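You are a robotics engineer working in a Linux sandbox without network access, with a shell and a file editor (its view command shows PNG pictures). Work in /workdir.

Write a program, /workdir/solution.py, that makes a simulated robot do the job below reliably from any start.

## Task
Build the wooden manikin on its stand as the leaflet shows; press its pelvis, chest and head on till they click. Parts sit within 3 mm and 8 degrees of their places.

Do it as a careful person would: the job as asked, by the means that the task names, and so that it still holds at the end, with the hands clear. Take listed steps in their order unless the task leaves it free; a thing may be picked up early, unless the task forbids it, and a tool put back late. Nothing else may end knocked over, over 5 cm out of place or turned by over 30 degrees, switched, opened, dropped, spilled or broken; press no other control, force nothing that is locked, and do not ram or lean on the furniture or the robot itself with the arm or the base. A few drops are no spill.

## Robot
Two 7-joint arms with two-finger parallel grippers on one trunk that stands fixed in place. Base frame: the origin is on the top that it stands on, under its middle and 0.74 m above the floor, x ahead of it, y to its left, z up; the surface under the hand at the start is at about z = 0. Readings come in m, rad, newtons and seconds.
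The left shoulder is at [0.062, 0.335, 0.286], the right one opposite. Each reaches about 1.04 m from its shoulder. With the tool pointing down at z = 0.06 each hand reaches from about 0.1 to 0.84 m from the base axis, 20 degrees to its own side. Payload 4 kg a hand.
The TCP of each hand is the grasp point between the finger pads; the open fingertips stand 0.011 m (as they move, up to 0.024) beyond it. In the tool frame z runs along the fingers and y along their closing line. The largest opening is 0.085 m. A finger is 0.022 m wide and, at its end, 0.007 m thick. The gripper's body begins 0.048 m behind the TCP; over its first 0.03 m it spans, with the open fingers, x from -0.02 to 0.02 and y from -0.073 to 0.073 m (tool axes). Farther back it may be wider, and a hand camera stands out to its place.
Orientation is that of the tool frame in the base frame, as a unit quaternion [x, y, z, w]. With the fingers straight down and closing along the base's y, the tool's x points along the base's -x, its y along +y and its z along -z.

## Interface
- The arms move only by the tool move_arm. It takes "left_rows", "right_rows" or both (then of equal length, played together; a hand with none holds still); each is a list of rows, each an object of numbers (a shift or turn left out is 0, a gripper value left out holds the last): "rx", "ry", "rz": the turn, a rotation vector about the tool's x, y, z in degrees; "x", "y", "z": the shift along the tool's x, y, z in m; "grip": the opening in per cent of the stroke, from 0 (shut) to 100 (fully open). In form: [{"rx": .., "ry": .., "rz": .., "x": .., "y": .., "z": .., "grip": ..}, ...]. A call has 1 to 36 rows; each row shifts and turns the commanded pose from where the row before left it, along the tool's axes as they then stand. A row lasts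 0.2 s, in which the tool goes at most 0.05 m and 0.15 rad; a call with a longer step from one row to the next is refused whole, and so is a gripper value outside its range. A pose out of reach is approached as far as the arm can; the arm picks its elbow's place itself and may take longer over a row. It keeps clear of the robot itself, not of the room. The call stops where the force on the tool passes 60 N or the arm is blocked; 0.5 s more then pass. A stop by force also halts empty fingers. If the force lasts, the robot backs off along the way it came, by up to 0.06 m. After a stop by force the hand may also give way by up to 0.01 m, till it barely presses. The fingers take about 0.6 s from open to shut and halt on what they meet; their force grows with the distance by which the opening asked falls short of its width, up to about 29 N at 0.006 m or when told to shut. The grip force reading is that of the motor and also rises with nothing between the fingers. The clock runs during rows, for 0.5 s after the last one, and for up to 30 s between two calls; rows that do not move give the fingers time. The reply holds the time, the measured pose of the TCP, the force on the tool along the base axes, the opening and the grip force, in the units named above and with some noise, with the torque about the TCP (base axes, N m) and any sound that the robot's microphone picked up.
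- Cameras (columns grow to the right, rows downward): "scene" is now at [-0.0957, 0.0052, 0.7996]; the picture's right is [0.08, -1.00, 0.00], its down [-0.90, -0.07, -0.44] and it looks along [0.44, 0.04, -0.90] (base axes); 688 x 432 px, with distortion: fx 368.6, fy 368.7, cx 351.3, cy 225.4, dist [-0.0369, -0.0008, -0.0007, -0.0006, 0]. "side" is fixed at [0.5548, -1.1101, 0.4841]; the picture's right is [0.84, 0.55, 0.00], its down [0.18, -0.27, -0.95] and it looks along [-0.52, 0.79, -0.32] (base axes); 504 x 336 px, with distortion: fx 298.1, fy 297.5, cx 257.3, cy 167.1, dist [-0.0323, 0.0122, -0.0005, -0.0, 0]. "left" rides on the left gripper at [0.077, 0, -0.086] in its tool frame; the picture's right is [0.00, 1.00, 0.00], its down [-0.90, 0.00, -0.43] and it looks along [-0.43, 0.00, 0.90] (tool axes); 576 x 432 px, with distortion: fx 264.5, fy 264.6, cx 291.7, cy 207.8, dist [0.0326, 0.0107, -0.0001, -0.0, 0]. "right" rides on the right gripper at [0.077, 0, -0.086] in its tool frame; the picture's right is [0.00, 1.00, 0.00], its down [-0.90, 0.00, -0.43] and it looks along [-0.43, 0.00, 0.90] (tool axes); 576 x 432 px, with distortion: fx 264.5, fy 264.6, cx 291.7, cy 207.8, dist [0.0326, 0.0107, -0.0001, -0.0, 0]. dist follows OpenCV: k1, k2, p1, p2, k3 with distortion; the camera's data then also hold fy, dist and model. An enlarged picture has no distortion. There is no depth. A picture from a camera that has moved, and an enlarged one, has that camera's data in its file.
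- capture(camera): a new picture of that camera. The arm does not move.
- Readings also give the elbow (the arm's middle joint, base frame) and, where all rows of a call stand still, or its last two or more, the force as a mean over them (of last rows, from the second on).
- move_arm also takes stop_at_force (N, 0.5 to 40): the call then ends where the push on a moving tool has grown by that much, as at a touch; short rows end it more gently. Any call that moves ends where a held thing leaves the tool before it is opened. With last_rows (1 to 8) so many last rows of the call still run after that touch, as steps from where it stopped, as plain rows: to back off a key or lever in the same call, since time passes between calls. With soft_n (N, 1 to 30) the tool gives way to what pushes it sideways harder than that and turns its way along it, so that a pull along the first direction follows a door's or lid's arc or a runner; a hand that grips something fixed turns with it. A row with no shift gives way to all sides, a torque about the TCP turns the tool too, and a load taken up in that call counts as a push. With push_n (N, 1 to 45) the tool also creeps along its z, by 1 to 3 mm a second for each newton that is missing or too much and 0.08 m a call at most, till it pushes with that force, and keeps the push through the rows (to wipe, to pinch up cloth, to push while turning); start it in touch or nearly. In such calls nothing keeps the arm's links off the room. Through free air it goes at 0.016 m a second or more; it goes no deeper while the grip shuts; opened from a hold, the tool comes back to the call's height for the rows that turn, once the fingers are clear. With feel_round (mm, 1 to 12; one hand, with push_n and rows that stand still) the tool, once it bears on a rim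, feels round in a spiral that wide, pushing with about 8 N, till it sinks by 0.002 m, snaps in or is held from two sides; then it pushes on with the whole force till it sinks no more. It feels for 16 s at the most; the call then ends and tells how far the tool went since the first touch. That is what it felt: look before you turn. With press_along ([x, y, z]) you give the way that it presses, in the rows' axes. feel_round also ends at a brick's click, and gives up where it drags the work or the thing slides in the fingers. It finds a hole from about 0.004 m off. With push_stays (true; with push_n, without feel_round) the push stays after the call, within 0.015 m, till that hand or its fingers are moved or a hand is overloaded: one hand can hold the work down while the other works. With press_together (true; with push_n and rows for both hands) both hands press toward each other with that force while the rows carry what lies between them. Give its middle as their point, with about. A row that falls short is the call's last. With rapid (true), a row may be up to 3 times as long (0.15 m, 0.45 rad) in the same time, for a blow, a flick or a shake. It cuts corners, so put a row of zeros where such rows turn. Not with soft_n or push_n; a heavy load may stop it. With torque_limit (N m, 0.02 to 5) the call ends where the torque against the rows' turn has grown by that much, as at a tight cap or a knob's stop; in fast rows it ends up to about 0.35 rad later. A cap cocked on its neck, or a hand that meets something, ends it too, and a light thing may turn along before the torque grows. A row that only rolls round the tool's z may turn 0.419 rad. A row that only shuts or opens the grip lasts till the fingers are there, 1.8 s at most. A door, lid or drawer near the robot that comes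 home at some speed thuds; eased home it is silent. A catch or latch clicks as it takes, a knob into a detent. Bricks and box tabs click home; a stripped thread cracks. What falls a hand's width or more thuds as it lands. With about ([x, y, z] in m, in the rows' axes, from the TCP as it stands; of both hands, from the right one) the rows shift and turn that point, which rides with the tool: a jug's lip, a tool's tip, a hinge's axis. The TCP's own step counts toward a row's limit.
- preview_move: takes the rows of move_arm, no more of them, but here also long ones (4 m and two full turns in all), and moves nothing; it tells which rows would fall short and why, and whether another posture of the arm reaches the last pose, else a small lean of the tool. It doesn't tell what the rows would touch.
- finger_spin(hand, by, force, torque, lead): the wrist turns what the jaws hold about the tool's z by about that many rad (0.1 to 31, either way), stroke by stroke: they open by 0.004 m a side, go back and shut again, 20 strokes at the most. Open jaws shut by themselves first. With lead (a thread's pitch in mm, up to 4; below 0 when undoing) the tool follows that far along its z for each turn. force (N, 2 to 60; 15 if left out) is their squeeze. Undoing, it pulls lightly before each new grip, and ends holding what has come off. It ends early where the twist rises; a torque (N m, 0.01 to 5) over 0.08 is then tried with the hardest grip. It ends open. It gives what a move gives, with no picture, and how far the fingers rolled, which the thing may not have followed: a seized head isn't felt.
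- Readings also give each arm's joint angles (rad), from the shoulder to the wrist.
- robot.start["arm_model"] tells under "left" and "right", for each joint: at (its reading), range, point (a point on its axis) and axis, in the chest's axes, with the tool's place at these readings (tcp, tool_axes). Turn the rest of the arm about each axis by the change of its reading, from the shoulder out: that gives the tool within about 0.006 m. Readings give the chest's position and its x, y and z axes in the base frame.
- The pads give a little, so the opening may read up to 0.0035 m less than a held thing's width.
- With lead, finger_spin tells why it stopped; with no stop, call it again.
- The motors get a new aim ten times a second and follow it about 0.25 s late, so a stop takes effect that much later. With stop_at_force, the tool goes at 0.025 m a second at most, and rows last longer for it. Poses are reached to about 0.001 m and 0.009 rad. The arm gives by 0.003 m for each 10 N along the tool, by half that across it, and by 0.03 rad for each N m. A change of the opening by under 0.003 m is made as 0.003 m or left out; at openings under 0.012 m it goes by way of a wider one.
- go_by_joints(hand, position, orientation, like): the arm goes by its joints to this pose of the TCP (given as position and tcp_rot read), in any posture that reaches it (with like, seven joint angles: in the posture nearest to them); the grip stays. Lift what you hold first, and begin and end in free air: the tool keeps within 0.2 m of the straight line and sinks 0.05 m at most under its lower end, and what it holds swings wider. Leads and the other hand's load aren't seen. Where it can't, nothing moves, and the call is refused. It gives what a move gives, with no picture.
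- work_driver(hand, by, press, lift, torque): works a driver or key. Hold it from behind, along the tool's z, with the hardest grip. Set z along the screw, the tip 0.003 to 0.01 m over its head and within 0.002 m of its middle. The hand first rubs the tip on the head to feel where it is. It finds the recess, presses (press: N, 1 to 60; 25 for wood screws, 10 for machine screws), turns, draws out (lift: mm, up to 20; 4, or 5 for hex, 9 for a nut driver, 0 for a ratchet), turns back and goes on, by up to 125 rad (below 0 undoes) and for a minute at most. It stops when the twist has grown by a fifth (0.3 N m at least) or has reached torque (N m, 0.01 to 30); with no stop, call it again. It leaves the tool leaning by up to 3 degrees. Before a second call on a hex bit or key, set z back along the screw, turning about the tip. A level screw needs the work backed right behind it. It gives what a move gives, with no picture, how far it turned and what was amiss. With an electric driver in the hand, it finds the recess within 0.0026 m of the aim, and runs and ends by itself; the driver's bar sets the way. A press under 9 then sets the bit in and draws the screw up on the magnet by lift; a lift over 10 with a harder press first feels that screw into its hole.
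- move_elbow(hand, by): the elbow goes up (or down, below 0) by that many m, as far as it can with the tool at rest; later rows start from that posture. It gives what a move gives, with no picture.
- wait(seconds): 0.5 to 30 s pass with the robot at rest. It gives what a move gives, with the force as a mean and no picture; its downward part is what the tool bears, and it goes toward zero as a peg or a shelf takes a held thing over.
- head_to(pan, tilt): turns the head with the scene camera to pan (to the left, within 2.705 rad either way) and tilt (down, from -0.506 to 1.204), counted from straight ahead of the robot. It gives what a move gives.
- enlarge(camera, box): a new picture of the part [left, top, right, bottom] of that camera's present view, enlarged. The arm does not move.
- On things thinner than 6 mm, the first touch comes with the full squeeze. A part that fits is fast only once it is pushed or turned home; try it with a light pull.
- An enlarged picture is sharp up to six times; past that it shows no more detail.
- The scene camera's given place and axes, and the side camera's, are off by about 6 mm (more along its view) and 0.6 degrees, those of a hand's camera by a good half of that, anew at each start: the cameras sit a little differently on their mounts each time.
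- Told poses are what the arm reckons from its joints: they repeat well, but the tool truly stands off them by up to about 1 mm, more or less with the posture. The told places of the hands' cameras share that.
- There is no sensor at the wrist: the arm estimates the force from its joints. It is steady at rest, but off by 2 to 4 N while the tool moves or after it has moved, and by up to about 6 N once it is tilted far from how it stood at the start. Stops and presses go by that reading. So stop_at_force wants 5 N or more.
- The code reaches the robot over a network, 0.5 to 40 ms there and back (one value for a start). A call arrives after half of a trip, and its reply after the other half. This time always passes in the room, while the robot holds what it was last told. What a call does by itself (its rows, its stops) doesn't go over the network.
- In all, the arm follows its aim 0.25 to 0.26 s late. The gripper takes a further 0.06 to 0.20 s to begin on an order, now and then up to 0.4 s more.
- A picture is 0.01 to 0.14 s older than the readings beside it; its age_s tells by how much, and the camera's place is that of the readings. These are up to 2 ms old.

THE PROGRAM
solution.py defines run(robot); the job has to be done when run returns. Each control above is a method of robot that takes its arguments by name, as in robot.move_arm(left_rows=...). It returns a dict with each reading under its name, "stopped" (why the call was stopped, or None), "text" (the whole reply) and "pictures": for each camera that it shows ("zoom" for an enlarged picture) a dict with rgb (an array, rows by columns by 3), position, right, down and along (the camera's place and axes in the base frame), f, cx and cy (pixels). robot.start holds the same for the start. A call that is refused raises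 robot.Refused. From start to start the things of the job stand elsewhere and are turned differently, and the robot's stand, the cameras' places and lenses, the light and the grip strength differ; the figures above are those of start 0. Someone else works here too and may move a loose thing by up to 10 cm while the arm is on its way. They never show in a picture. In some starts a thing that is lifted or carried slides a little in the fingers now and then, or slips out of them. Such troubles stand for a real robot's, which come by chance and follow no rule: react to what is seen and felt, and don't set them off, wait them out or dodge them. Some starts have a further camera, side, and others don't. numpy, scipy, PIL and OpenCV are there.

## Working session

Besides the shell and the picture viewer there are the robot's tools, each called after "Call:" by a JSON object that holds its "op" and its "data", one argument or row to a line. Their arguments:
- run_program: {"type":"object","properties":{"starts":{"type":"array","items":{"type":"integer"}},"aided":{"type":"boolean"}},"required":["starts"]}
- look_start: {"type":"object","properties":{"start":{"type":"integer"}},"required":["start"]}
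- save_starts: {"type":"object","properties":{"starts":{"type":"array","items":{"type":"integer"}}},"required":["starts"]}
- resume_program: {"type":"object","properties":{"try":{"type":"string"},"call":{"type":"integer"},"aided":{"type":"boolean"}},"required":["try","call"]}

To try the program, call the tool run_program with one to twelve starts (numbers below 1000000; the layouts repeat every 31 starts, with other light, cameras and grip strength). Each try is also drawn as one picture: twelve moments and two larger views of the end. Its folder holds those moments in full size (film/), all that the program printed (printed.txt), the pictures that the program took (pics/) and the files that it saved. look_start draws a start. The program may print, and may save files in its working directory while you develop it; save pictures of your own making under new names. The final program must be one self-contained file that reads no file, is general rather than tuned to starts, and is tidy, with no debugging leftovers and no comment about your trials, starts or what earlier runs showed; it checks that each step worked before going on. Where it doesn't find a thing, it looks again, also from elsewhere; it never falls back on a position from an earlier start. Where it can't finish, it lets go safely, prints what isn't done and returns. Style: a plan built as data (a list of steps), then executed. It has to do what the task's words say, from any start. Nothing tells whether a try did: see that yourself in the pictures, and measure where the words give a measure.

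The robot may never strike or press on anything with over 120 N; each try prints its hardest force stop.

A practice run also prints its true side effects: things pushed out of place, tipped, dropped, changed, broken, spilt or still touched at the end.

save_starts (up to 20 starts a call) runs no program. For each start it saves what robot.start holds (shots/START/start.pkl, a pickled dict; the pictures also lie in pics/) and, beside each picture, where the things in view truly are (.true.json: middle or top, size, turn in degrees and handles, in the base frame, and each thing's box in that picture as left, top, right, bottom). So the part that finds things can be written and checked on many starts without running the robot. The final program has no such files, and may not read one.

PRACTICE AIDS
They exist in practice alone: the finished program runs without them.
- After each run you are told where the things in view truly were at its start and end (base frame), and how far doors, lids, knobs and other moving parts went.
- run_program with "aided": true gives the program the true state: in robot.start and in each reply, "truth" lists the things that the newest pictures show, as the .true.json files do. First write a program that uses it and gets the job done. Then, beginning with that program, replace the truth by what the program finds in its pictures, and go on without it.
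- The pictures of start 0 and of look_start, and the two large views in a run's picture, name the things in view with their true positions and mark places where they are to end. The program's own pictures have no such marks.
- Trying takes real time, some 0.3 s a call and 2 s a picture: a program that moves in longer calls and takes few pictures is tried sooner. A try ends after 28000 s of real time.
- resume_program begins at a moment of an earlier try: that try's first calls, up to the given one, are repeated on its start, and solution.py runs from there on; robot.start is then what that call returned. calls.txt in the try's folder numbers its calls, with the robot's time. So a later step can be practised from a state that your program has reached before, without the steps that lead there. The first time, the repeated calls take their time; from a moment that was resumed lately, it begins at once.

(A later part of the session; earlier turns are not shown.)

```bash
cd /workdir; ls; wc -l dev/*.py; cat dev/d_survey.py
```

```text
dev
pics
runs
shots
solution.py
start0
tmp
   100 dev/a_base.py
   192 dev/b_shapes.py
    20 dev/build.py
   301 dev/c_vision.py
    90 dev/collect.py
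   154 dev/d_survey.py
   148 dev/dbg.py
   415 dev/e_arm.py
   212 dev/f_room.py
  2324 dev/full.py
   364 dev/g_plan.py
   593 dev/h_job.py
    61 dev/kin_tmp.py
   102 dev/shapefit.py
    24 dev/x0.py
  5100 total
from c_vision import *


# ---------------------------------------------------------------- finding the parts

def turn_onto(a, b):
    """The least rotation that takes direction a to b."""
    across = np.cross(a, b)
    return rot(unit(across) if norm(across) > 1e-9 else unit(np.cross(a, EX + 0.1 * EY)), angle_between(a, b))


def layers(views, image_of, without=()):
    """For each view an image and its weight, which is nil where the robot or a known part is in the way."""
    weights = [view.open * (1 - cv2.dilate(view.silhouette(without), np.ones((5, 5), np.uint8))) for view in views]
    return [(view, cv2.merge([image_of(view) * weight, weight])) for view, weight in zip(views, weights)]


def blend(stack, grid, height):
    """The mean of such images on a level plane; it fades where fewer than three views show the place."""
    total = sum(view.flatten(image, grid, height) for view, image in stack)
    return total[..., 0] / np.maximum(total[..., 1], 2.4)


def find_boards(views, grid, parts):
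    """The green peg boards as boxes, and points of their short pegs and their thick post."""
    green = blend(layers(views, lambda view: np.minimum(view.hues[1], 0.05), parts), grid, BOARD_HEIGHT) < -0.08
    green = cv2.morphologyEx(green.astype(np.uint8), cv2.MORPH_OPEN, np.ones((5, 5), np.uint8))
    boxes, inside = [], np.zeros(grid.shape, np.uint8)
    for contour in cv2.findContours(green, cv2.RETR_EXTERNAL, cv2.CHAIN_APPROX_SIMPLE)[0]:
        middle, size, angle = cv2.minAreaRect(contour[:, 0, ::-1].astype(np.float32))
        if 0.01 < cv2.contourArea(contour) * grid.step ** 2 < 0.06:
            boxes.append((frame(rot(EZ, angle * DEG), (*grid.point(middle), 0)), np.r_[np.array(size) * grid.step / 2 + 0.001, BOARD_HEIGHT]))
            cv2.fillConvexPoly(inside, np.int32(cv2.boxPoints((middle, np.array(size) - 8, angle))[:, ::-1]), 1)
    brown = blend(layers(views, lambda view: np.minimum(view.hues[1] + 0.15, 0.25), parts), grid, BOARD_HEIGHT + 0.004)
    labels, count = ndimage.label((brown > 0.14) & (inside > 0))
    points = [np.zeros((0, 3))]
    for spots in (grid.point(np.argwhere(labels == i + 1)) for i in range(count)):
        top = 0.028 if 22 < len(spots) < 90 else 0.007
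        points += [np.c_[spots, np.full(len(spots), BOARD_HEIGHT + height)] for height in np.arange(top, 0, -0.0035)]
    return boxes, np.concatenate(points)


def find_leaflet(views, stand):
    """The leaflet behind the stand as a leaning box, by its bright lower edge; None if that doesn't show."""
    grid = Grid(stand.pose[:3, 3] + (0.13, -0.4, 0), stand.pose[:3, 3] + (0.37, 0.4, 0), 0.002)
    rises = []
    for view in views:
        light, known = view.flatten(view.light, grid, 0), view.flatten(view.open, grid, 0) > 0.99
        known = known[4:] & known[:-4]
        rises.append([np.clip(light[4:] - light[:-4], -0.3, 0.3) * known, known])
    rise, count = np.sum(rises, 0)
    rise, best = np.float32(rise / np.maximum(count, 1)), (0.07, None)
    for yaw in np.arange(-14, 14.1, 0.5) * DEG:
        span = np.arange(-100, 101)
        line = np.zeros((53, 201), np.float32)
        line[np.round(26 - span * np.tan(yaw)).astype(int), span + 100] = 1 / 201
        scores = cv2.matchTemplate(rise, line, cv2.TM_CCORR)
        if scores.max() > best[0]:
            foot = grid.point(np.array(np.unravel_index(scores.argmax(), scores.shape)) + (28, 100))
            best = scores.max(), frame(rot(EZ, yaw) @ rot(EY, 19.5 * DEG), (*foot, 0))
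    return None if best[1] is None else (best[1] @ shift((0.1, 0, 0.137)), np.array([0.105, 0.23, 0.15]))


class Hull:
    """The cells over the table that look like wood in all views, the known parts left aside."""

    def __init__(self, views, grid, known):
        self.grid, stack = grid, layers(views, lambda view: view.wood, known)
        self.value = np.stack([np.clip(100 * blend(stack, grid, (level + 0.5) * grid.step) - 75, -30, 10).astype(np.int8)
                               for level in range(52)], -1)

    def points(self, cells):
        return np.c_[self.grid.point(cells[:, :2]), (cells[:, 2] + 0.5) * self.grid.step]

    def lumps(self):
        """The cells of each connected lump that stands on something."""
        labels, _ = ndimage.label(self.value > 0)
        found = [np.argwhere(labels[box] == i + 1) + [side.start for side in box]
                 for i, box in enumerate(ndimage.find_objects(labels)) if box[2].start < 12]
        return sorted((cells for cells in found if len(cells) > 15), key=len, reverse=True)

    def guesses(self, cells, kinds):
        """Ways in which parts might lie within a lump, the best first."""
        low, high = cells.min(0) - (30, 30, 0), cells.max(0) + (31, 31, 0)
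        block = np.full((*(high - low)[:2], 60), -30, np.int8)
        a, b = np.maximum(low[:2], 0), np.minimum(high[:2], self.grid.shape)
        block[a[0] - low[0]:b[0] - low[0], a[1] - low[1]:b[1] - low[1], :52] = self.value[a[0]:b[0], a[1]:b[1]]
        spots = np.unique(cells[:, :2], axis=0) - low[:2]
        spots = spots[::1 + len(spots) // 2000]
        spots = np.concatenate([np.c_[spots, np.full(len(spots), lift)] for lift in (0, 4, 7)])
        strides = np.array(block.strides)
        starts = spots @ strides
        found = []
        for kind in kinds:
            if len(cells) * self.grid.step ** 3 < 0.4 * kind.volume:
                continue
            for down in kind.rests:
                lying = turn_onto(down, -EZ)
                heights = (kind.corners - kind.middle) @ lying[2]
                if np.ptp(heights) > (high[2] + 6) * self.grid.step:
                    continue
                yaws = np.arange(0, 360, 10) if down[2] > -0.999 else np.arange(0, 360 / (kind.turns or 360), 10)
                turns = rot(EZ, yaws * DEG) @ lying
                points = (kind.core - kind.middle) @ np.swapaxes(turns, 1, 2) - heights.min() * EZ
                shifts = np.floor(points / self.grid.step + (0.5, 0.5, 0)).astype(int) @ strides
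                scores = np.array([block.take(starts + each[:, None], mode="clip").sum(0, np.int16) for each in shifts])
                best = scores.max(1)
                for _ in range(2):
                    i = best.argmax()
                    if best[i] > 0:
                        spot = spots[scores[i].argmax()]
                        middle = np.r_[self.grid.point(spot[:2] + low[:2]), spot[2] * self.grid.step - heights.min()]
                        found.append((best[i], Body(kind, frame(turns[i], middle - turns[i] @ kind.middle))))
                    best[np.abs(wrap((yaws - yaws[i]) * DEG)) < 100 * DEG] = 0
        return sorted(found, key=lambda guess: -guess[0])


def slack_at_rest(body):
    """How far a part that lies about may be from a rough guess."""
    return spread(3, (1, 1, 15) if body.pose[2, 2] > 0.999 else 15)


def seeing(views, body):
    """The views that show most of a part."""
    points = apply(body.pose, body.kind.core[::4])
    shares = np.array([np.mean(view.shows(points) & ~hidden(view.pose[:3, 3], points, view.screens)) for view in views])
    return [views[i] for i in np.argsort(-shares)[:8] if shares[i] > 0.4]


def identify(views, guesses, others):
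    """The best fit of several guesses at one part, or None if the pictures bear none of them out."""
    best = (0.55, None)
    for guess in guesses:
        result = fit(seeing(views, guess), [guess], [slack_at_rest(guess)], others, 0.004, 6)
        merit = result.support() + 0.03 * (guess.pose[2, 2] > 0.999)
        if merit > best[0] and result.hits.sum() > 60:
            best = merit, result
    return best[1]


def find_parts(views, grid, wanted, known):
    """The parts of the wanted kinds that lie about, and points of whatever other wood is there."""
    found = []
    while True:
        hull, before = Hull(views, grid, known + found), len(found)
        lumps = hull.lumps()
        for cells in lumps:
            missing = [kind for kind in KINDS if wanted.count(kind) > sum(body.kind is kind for body in found)]
            guesses = hull.guesses(cells, missing)
            result = identify(views, [guess for score, guess in guesses[:8] if score > 0.6 * guesses[0][0]], known + found)
            if result is not None:
                found.append(result.bodies[0])
        if len(found) == before:
            return found, hull.points(np.concatenate([np.zeros((0, 3), int)] + lumps))
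```

```bash
cd /workdir; cat dev/a_base.py dev/b_shapes.py
```

```text
"""Builds the wooden manikin on its stand, as the leaflet shows."""
from collections import Counter, deque
from copy import copy
from dataclasses import dataclass, field
from functools import cache, cached_property
from itertools import product

import cv2
import numpy as np
from scipy import ndimage
from scipy.optimize import least_squares
from scipy.sparse.csgraph import dijkstra
from scipy.spatial import ConvexHull, cKDTree
from scipy.spatial.distance import cdist
from scipy.spatial.transform import Rotation

MM = 0.001
DEG = np.pi / 180
EX, EY, EZ = np.eye(3)
HANDS = ("left", "right")


# ---------------------------------------------------------------- geometry

def unit(v):
    v = np.asarray(v, float)
    return v / np.maximum(np.linalg.norm(v, axis=-1, keepdims=True), 1e-12)


def norm(v):
    return np.linalg.norm(v, axis=-1)


def rot(axis, angle):
    """Rotation matrices about unit axes; both arguments may be batches."""
    axis, angle = np.asarray(axis, float), np.asarray(angle, float)[..., None, None]
    cross = np.cross(np.eye(3), axis[..., None, :])
    return np.eye(3) + np.sin(angle) * cross + (1 - np.cos(angle)) * (cross @ cross)


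def rot_from(vector):
    return rot(unit(vector), norm(vector))


def rot_vector(matrix):
    return Rotation.from_matrix(matrix).as_rotvec()


def frame(rotation=np.eye(3), position=(0, 0, 0)):
    """Homogeneous transforms; both arguments may be batches."""
    rotation, position = np.asarray(rotation, float), np.asarray(position, float)
    out = np.zeros(np.broadcast_shapes(rotation.shape[:-2], position.shape[:-1]) + (4, 4))
    out[..., :3, :3], out[..., :3, 3], out[..., 3, 3] = rotation, position, 1
    return out


def shift(vector):
    return frame(position=vector)


def raised(pose, height):
    return shift(np.multiply.outer(height, EZ)) @ pose


def inverse(pose):
    back = np.swapaxes(pose[..., :3, :3], -1, -2)
    return frame(back, -(back @ pose[..., :3, 3:])[..., 0])


def apply(pose, points):
    return np.asarray(points) @ np.swapaxes(pose[..., :3, :3], -1, -2) + pose[..., None, :3, 3]


def place(pose, point):
    return pose[..., :3, :3] @ np.asarray(point, float) + pose[..., :3, 3]


def nudged(pose, step):
    """The pose shifted by step[:3] and turned about its own origin by step[3:], in the outer axes."""
    return frame(rot_from(step[3:]) @ pose[:3, :3], pose[:3, 3] + step[:3])


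def offset(pose, start):
    """The step that nudges start into pose."""
    return np.r_[pose[:3, 3] - start[:3, 3], rot_vector(pose[:3, :3] @ start[:3, :3].T)]


def wrap(angle):
    return (angle + np.pi) % (2 * np.pi) - np.pi


def angle_between(a, b):
    return np.arccos(np.clip(np.sum(unit(a) * unit(b), axis=-1), -1, 1))


def line_of(start, end, step=0.01, turn=3 * DEG):
    """Poses along the straight line from start to end, without start."""
    way = offset(end, start)
    count = max(1, int(np.ceil(max(norm(way[:3]) / step, norm(way[3:]) / turn) - 1e-9)))
    return np.array([nudged(start, way * (i + 1) / count) for i in range(count)])
from a_base import *


# ---------------------------------------------------------------- shapes (given in mm)

def loft(rings, power=2.0, count=40):
    """Corners of a convex body through level rings (z, half width[, half depth[, middle's y]])."""
    angle = np.arange(count) * 2 * np.pi / count
    x, y = (np.sign(v) * np.abs(v) ** (2 / power) for v in (np.cos(angle), np.sin(angle)))
    filled = [tuple(ring) + (ring[1], 0)[len(ring) - 2:] for ring in rings]
    return np.concatenate([np.c_[a * x, b * y + middle, np.full(count, z)] for z, a, b, middle in filled])


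def ball(middle, radius, low, high):
    angles = np.linspace(*np.arcsin(np.clip((np.array([low, high]) - middle) / radius, -0.99, 0.99)), 9)
    return loft(np.c_[middle + radius * np.sin(angles), radius * np.cos(angles)], count=32)


def round_peg(low, high, chamfer=1.2):
    return loft([(low, 2.95), (high - chamfer, 2.95), (high, 2.95 - chamfer)], count=20)


def square_peg(low, high, half):
    return loft([(low, half), (high - 0.3, half), (high, half - 0.3)], power=16, count=16)


def along_x(rings):
    return loft(rings)[:, ::-1]


def surface(pieces, inset=0.0, spacing=0.002):
    """Points spread over the faces of convex pieces, or a little under them."""
    found = []
    for corners in pieces:
        faces = ConvexHull(corners).equations + (0, 0, 0, inset)
        spans = [np.arange(low - spacing / 2, high + spacing, spacing) for low, high in zip(corners.min(0), corners.max(0))]
        grid = np.stack(np.meshgrid(*spans), -1).reshape(-1, 3)
        height = grid @ faces[:, :3].T + faces[:, 3]
        nearest, height = height.argmax(1), height.max(1)
        points = (grid - height[:, None] * faces[nearest, :3])[np.abs(height) < 0.6 * spacing]
        found.append(points[(points @ faces[:, :3].T + faces[:, 3]).max(1) < 0.1 * spacing])
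    return np.concatenate(found)


def thinned(points, spacing):
    return points[np.unique(np.round(points / spacing), axis=0, return_index=True)[1]]


@dataclass
class Hold:
    """A way to pinch a part: the pads' middle lies between two points, and they close along an axis."""
    start: tuple
    end: tuple
    closing: tuple = None       # None: any way across the part's own z
    cost: float = 0.0


class Kind:
    """A sort of part. Its origin is the mouth of its socket, and its z points up once it is seated."""

    def __init__(self, name, pieces, holds, rests, lays=None, turns=1, play=0.3):
        self.name, self.holds = name, holds
        self.turns = turns          # how many turns about its z look alike; 0 for all
        self.play = play * MM       # how far off its peg it may come down
        self.rests = rests          # its downward directions as it may be found,
        self.lays = lays or rests[:2]       # and as it may be set down
        self.pieces = [piece * MM for piece in pieces]
        self.corners = np.concatenate(self.pieces)
        self.middle = (self.corners.min(0) + self.corners.max(0)) / 2
        self.radius = norm(self.corners - self.middle).max()

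    @cached_property
    def skin(self):
        return surface(self.pieces)

    @cached_property
    def volume(self):
        return sum(ConvexHull(piece).volume for piece in self.pieces)

    @cached_property
    def balls(self):
        """Few small spheres that stand for the part while it is carried."""
        points = thinned(self.skin, 0.007)
        return np.c_[points, np.full(len(points), 0.0005)]

    @cached_property
    def core(self):
        """Few points just under the skin."""
        return thinned(surface(self.pieces, 0.0018), 0.006)


def lying(tilt, ways):
    """Downward directions, in a part's own axes, when its z is tilted by so many degrees."""
    return [rot(EZ, way * DEG) @ rot(EX, tilt * DEG) @ -EZ for way in ways]


def rolled(*rolls):
    """The same for the upper arm, when it is rolled about its length."""
    return [rot(EX, roll * DEG) @ rot(EY, 12 * DEG * np.cos(roll * DEG)) @ -EZ for roll in rolls]


UPRIGHT = [-EZ]
FOOT = Kind(
    "foot",
    [loft([(0, 8.5, 18.9, -9.6), (3, 8.85, 19.7, -9.5), (6.5, 8.6, 17.7, -8.3), (11, 7, 12.4, -5.4), (14, 4.6, 7.2, -1)], 2.5),
     ball(17.5, 7.4, 11.5, 22), round_peg(22, 32)],
    [Hold((0, -16, 5), (0, -6, 5), EX), Hold((0, 0, 27), (0, 0, 29))],
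    UPRIGHT + lying(97, (90, -90)))
SHIN = Kind(
    "shin",
    [loft([(0, 6.6), (29.5, 9.5), (38.1, 10.15), (45.5, 9.6), (53.5, 8.1)]), ball(55.7, 8.85, 52, 61), round_peg(61, 71)],
    [Hold((0, 0, 34), (0, 0, 43))], UPRIGHT + lying(87, (0,)) + lying(101, (0,)), turns=0, play=0.8)
THIGH = Kind(
    "thigh",
    [loft([(0, 8.2), (28, 11.05), (41.5, 11.8), (49.3, 11.05), (55.8, 9.15)]), ball(57.4, 9.35, 54, 63), round_peg(63, 71, 2)],
    [Hold((0, 0, 34), (0, 0, 43))], UPRIGHT + lying(87, (0,)) + lying(101, (0,)), turns=0, play=0.8)
PELVIS = Kind(
    "pelvis",
    [loft([(0, 25.95, 14.25), (4, 28.95, 15.95), (12, 28.95, 15.95), (23, 25.95, 14.3), (31, 21, 11.55), (33, 16.9, 9.45)], 2.6, 56),
     square_peg(33, 63, 3)],
    [Hold((0, 0, 8), (0, 0, 10), axis) for axis in (EX, EY)] + [Hold((0, 0, 42), (0, 0, 54), axis, 1.0) for axis in (EX, EY)],
    UPRIGHT + lying(99, (0,)) + lying(111, (0,)) + lying(100, (90,)), turns=2, play=0.5)
WAIST = Kind(
    "waist", [ball(9.1, 15.3, 0, 18.2)], [Hold((0, 0, 9), (0, 0, 9))],
    UPRIGHT + lying(33, (0,)) + lying(80, (0,)), turns=0, play=0.4)
CHEST = Kind(
    "chest",
    [loft([(0, 15.75, 9.6), (4, 19.8, 12.1), (20, 24.85, 15.1), (36, 27.9, 16.75), (46, 26.8, 16), (53, 19.85, 12.05)], 2.6, 56),
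     ball(55.15, 7.8, 53, 60), round_peg(60, 71)]
    + [piece + (side * 38, 0, 0) for side in (1, -1)
       for piece in (ball(38, 8.9, 29, 38), square_peg(38, 46.5, 2.6), along_x([(-side * 14, 4.05), (-side * 4, 4.05)]) + 33 * EZ)],
    [Hold((0, 0, 10), (0, 0, 20), EX), Hold((0, 0, 34), (0, 0, 42), EY), Hold((0, 0, 65), (0, 0, 67), None, 3.0)],
    UPRIGHT + lying(84, (0,)) + lying(100, (0,)), turns=2)
HEAD = Kind(
    "head", [loft([(0, 6.45), (4, 9.45), (12, 12.75), (24, 14.75), (33, 13.8), (40, 9.8), (43.5, 4), (44, 0.5)])],
    [Hold((0, 0, 23), (0, 0, 26))], UPRIGHT + lying(80, (0,)) + lying(97, (0,)), turns=0, play=0.8)
UPPER_ARM = Kind(
    "upper arm",
    [loft([(0, 8.9), (5, 8.8), (9.4, 7.8), (13.6, 3.9)]),
     along_x([(8, 5.45), (14, 7.4), (25.9, 8.1), (40.6, 7.2), (50.5, 5.65)]) @ rot(EY, 19.1 * DEG).T + 11.3 * EZ,
     ball(-4.3, 8.3, -12.6, 1.1) + 55 * EX, round_peg(1.1, 11) + 55 * EX],
    [Hold((19, 0, 4.7), (29, 0, 1.3), rot(rot(EY, 19.1 * DEG) @ EX, roll * DEG) @ EY, abs(roll) / 60) for roll in range(-75, 91, 15)]
    + [Hold((0, 0, 3), (0, 0, 5), rot(EZ, turn * DEG) @ EY, abs(turn) / 60) for turn in (-40, -20, 0, 20, 40)]
    + [Hold((55, 0, -4.3), (55, 0, -4.3), None, 3.0), Hold((0, 0, 6.8), (0, 0, 6.8), EZ, 2.0)] * 2
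    + [Hold((27.2, 0, -0.2), (27.2, 0, -0.2), unit((72, 0, -10.4)), 2.0)] * 5,
    rolled(0, 45, -45, 100, -100, 140, -140, 180), lays=rolled(0, 28, -28, 42, -42))
FOREARM = Kind(
    "forearm",
    [loft([(0, 6.55), (11.8, 7.55), (22.4, 7.15), (40.3, 4.9)]), ball(44, 5.1, 40.3, 48),
     loft([(47.1, 4.1, 1.95), (53.9, 7.1, 3.4), (62.8, 7.55, 3.6), (71.8, 6, 2.85), (76, 3, 1.4)])],
    # Its round part has twelve flats, and it turns as it is let go unless two of them lie on the pads.
    [Hold((0, 0, 16), (0, 0, 24), rot(EZ, turn * DEG) @ EX) for turn in range(15, 180, 30)] + [Hold((0, 0, 59), (0, 0, 65), EY, 0.5)] * 3,
    UPRIGHT + lying(90, (0, 45, 90, 135)), turns=2, play=0.8)
KINDS = (FOOT, SHIN, THIGH, PELVIS, WAIST, CHEST, HEAD, UPPER_ARM, FOREARM)

# The stand's origin is the foot of its rod; the toes point along its -y.
STAND_HEIGHT, STAND_RADIUS, BOARD_HEIGHT = 0.010, 0.055, 0.014
STAND = Kind("stand", [loft([(-10, 55), (0, 55)]), loft([(0, 2), (162, 2)], count=12)]
             + [square_peg(0, 6.5, 2.35) + side * 17 * EX for side in (1, -1)], [], [])
SOLE_MARKS = np.array([loft([(0.1, 10.65, 23.65, -11)], count=72) + side * 17 * EX for side in (1, -1)]) * MM


def finger_reach(gap):
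    """How far the fingertips stand beyond the TCP."""
    return np.sqrt(0.0575 ** 2 - (gap / 2 - 0.0057) ** 2) - 0.033


def hand_balls(gap):
    """Spheres (x, y, z, radius) that cover the gripper and its camera, in the tool's axes."""
    return hand_balls_at(round(min(max(gap, 0), 0.085) / MM * 2) / 2)


@cache
def hand_balls_at(gap_mm):
    pad, tip = gap_mm / 2, finger_reach(gap_mm * MM) / MM
    swing = np.arcsin(37 / 57.5) - np.arcsin((pad - 5.7) / 57.5)
    knuckle = (30.6 + 31.8 * np.cos(swing - 0.13), -84 + 31.8 * np.sin(swing - 0.13))
    finger = [(x, pad + 3.7, tip - back, 3.9) for x in (-7.3, -2.4, 2.4, 7.3) for back in (3.8, 8.5, 13.5, 19, 25, 31)]
    finger += [(x, pad + y, tip - 1.3, 1.3) for x in (-9.7, 9.7) for y in (1.3, 5.7)]
    finger += [(x, pad + y, tip - back, r) for x in (-6, 6) for y, back, r in ((7, 22, 6.5), (10, 32, 8.5), (15, 42, 10))]
    finger += [(x, y, z, 8.5) for x in (-11, 11) for y, z in np.linspace((pad + 7.2, tip - 44.5), (12.7, -77.5), 4)]
    finger += [(x, y, z, 10) for x in (-6, 6) for y, z in np.linspace((pad + 25, tip - 51), knuckle, 4)]
    body = [(0, 0, -70, 20), (0, 23, -84, 24), (0, -23, -84, 24), (0, 0, -118, 44), (80, 0, -96, 22), (55, 0, -112, 15)]
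    body += [(0, 0, z, 48) for z in range(-150, -300, -35)]
    body += [(-39, y, z, 16) for y in (-9, 9) for z in (-90, -106)]
    body += [(x, y, -148, 21) for x in (42, 63) for y in (-28, 0, 28)]
    finger = np.array(finger)
    return np.concatenate([finger, finger * (1, -1, 1, 1), body]) * MM


def carried_balls(kind, grip):
    return np.c_[apply(grip, kind.balls[:, :3]), kind.balls[:, 3]]
```

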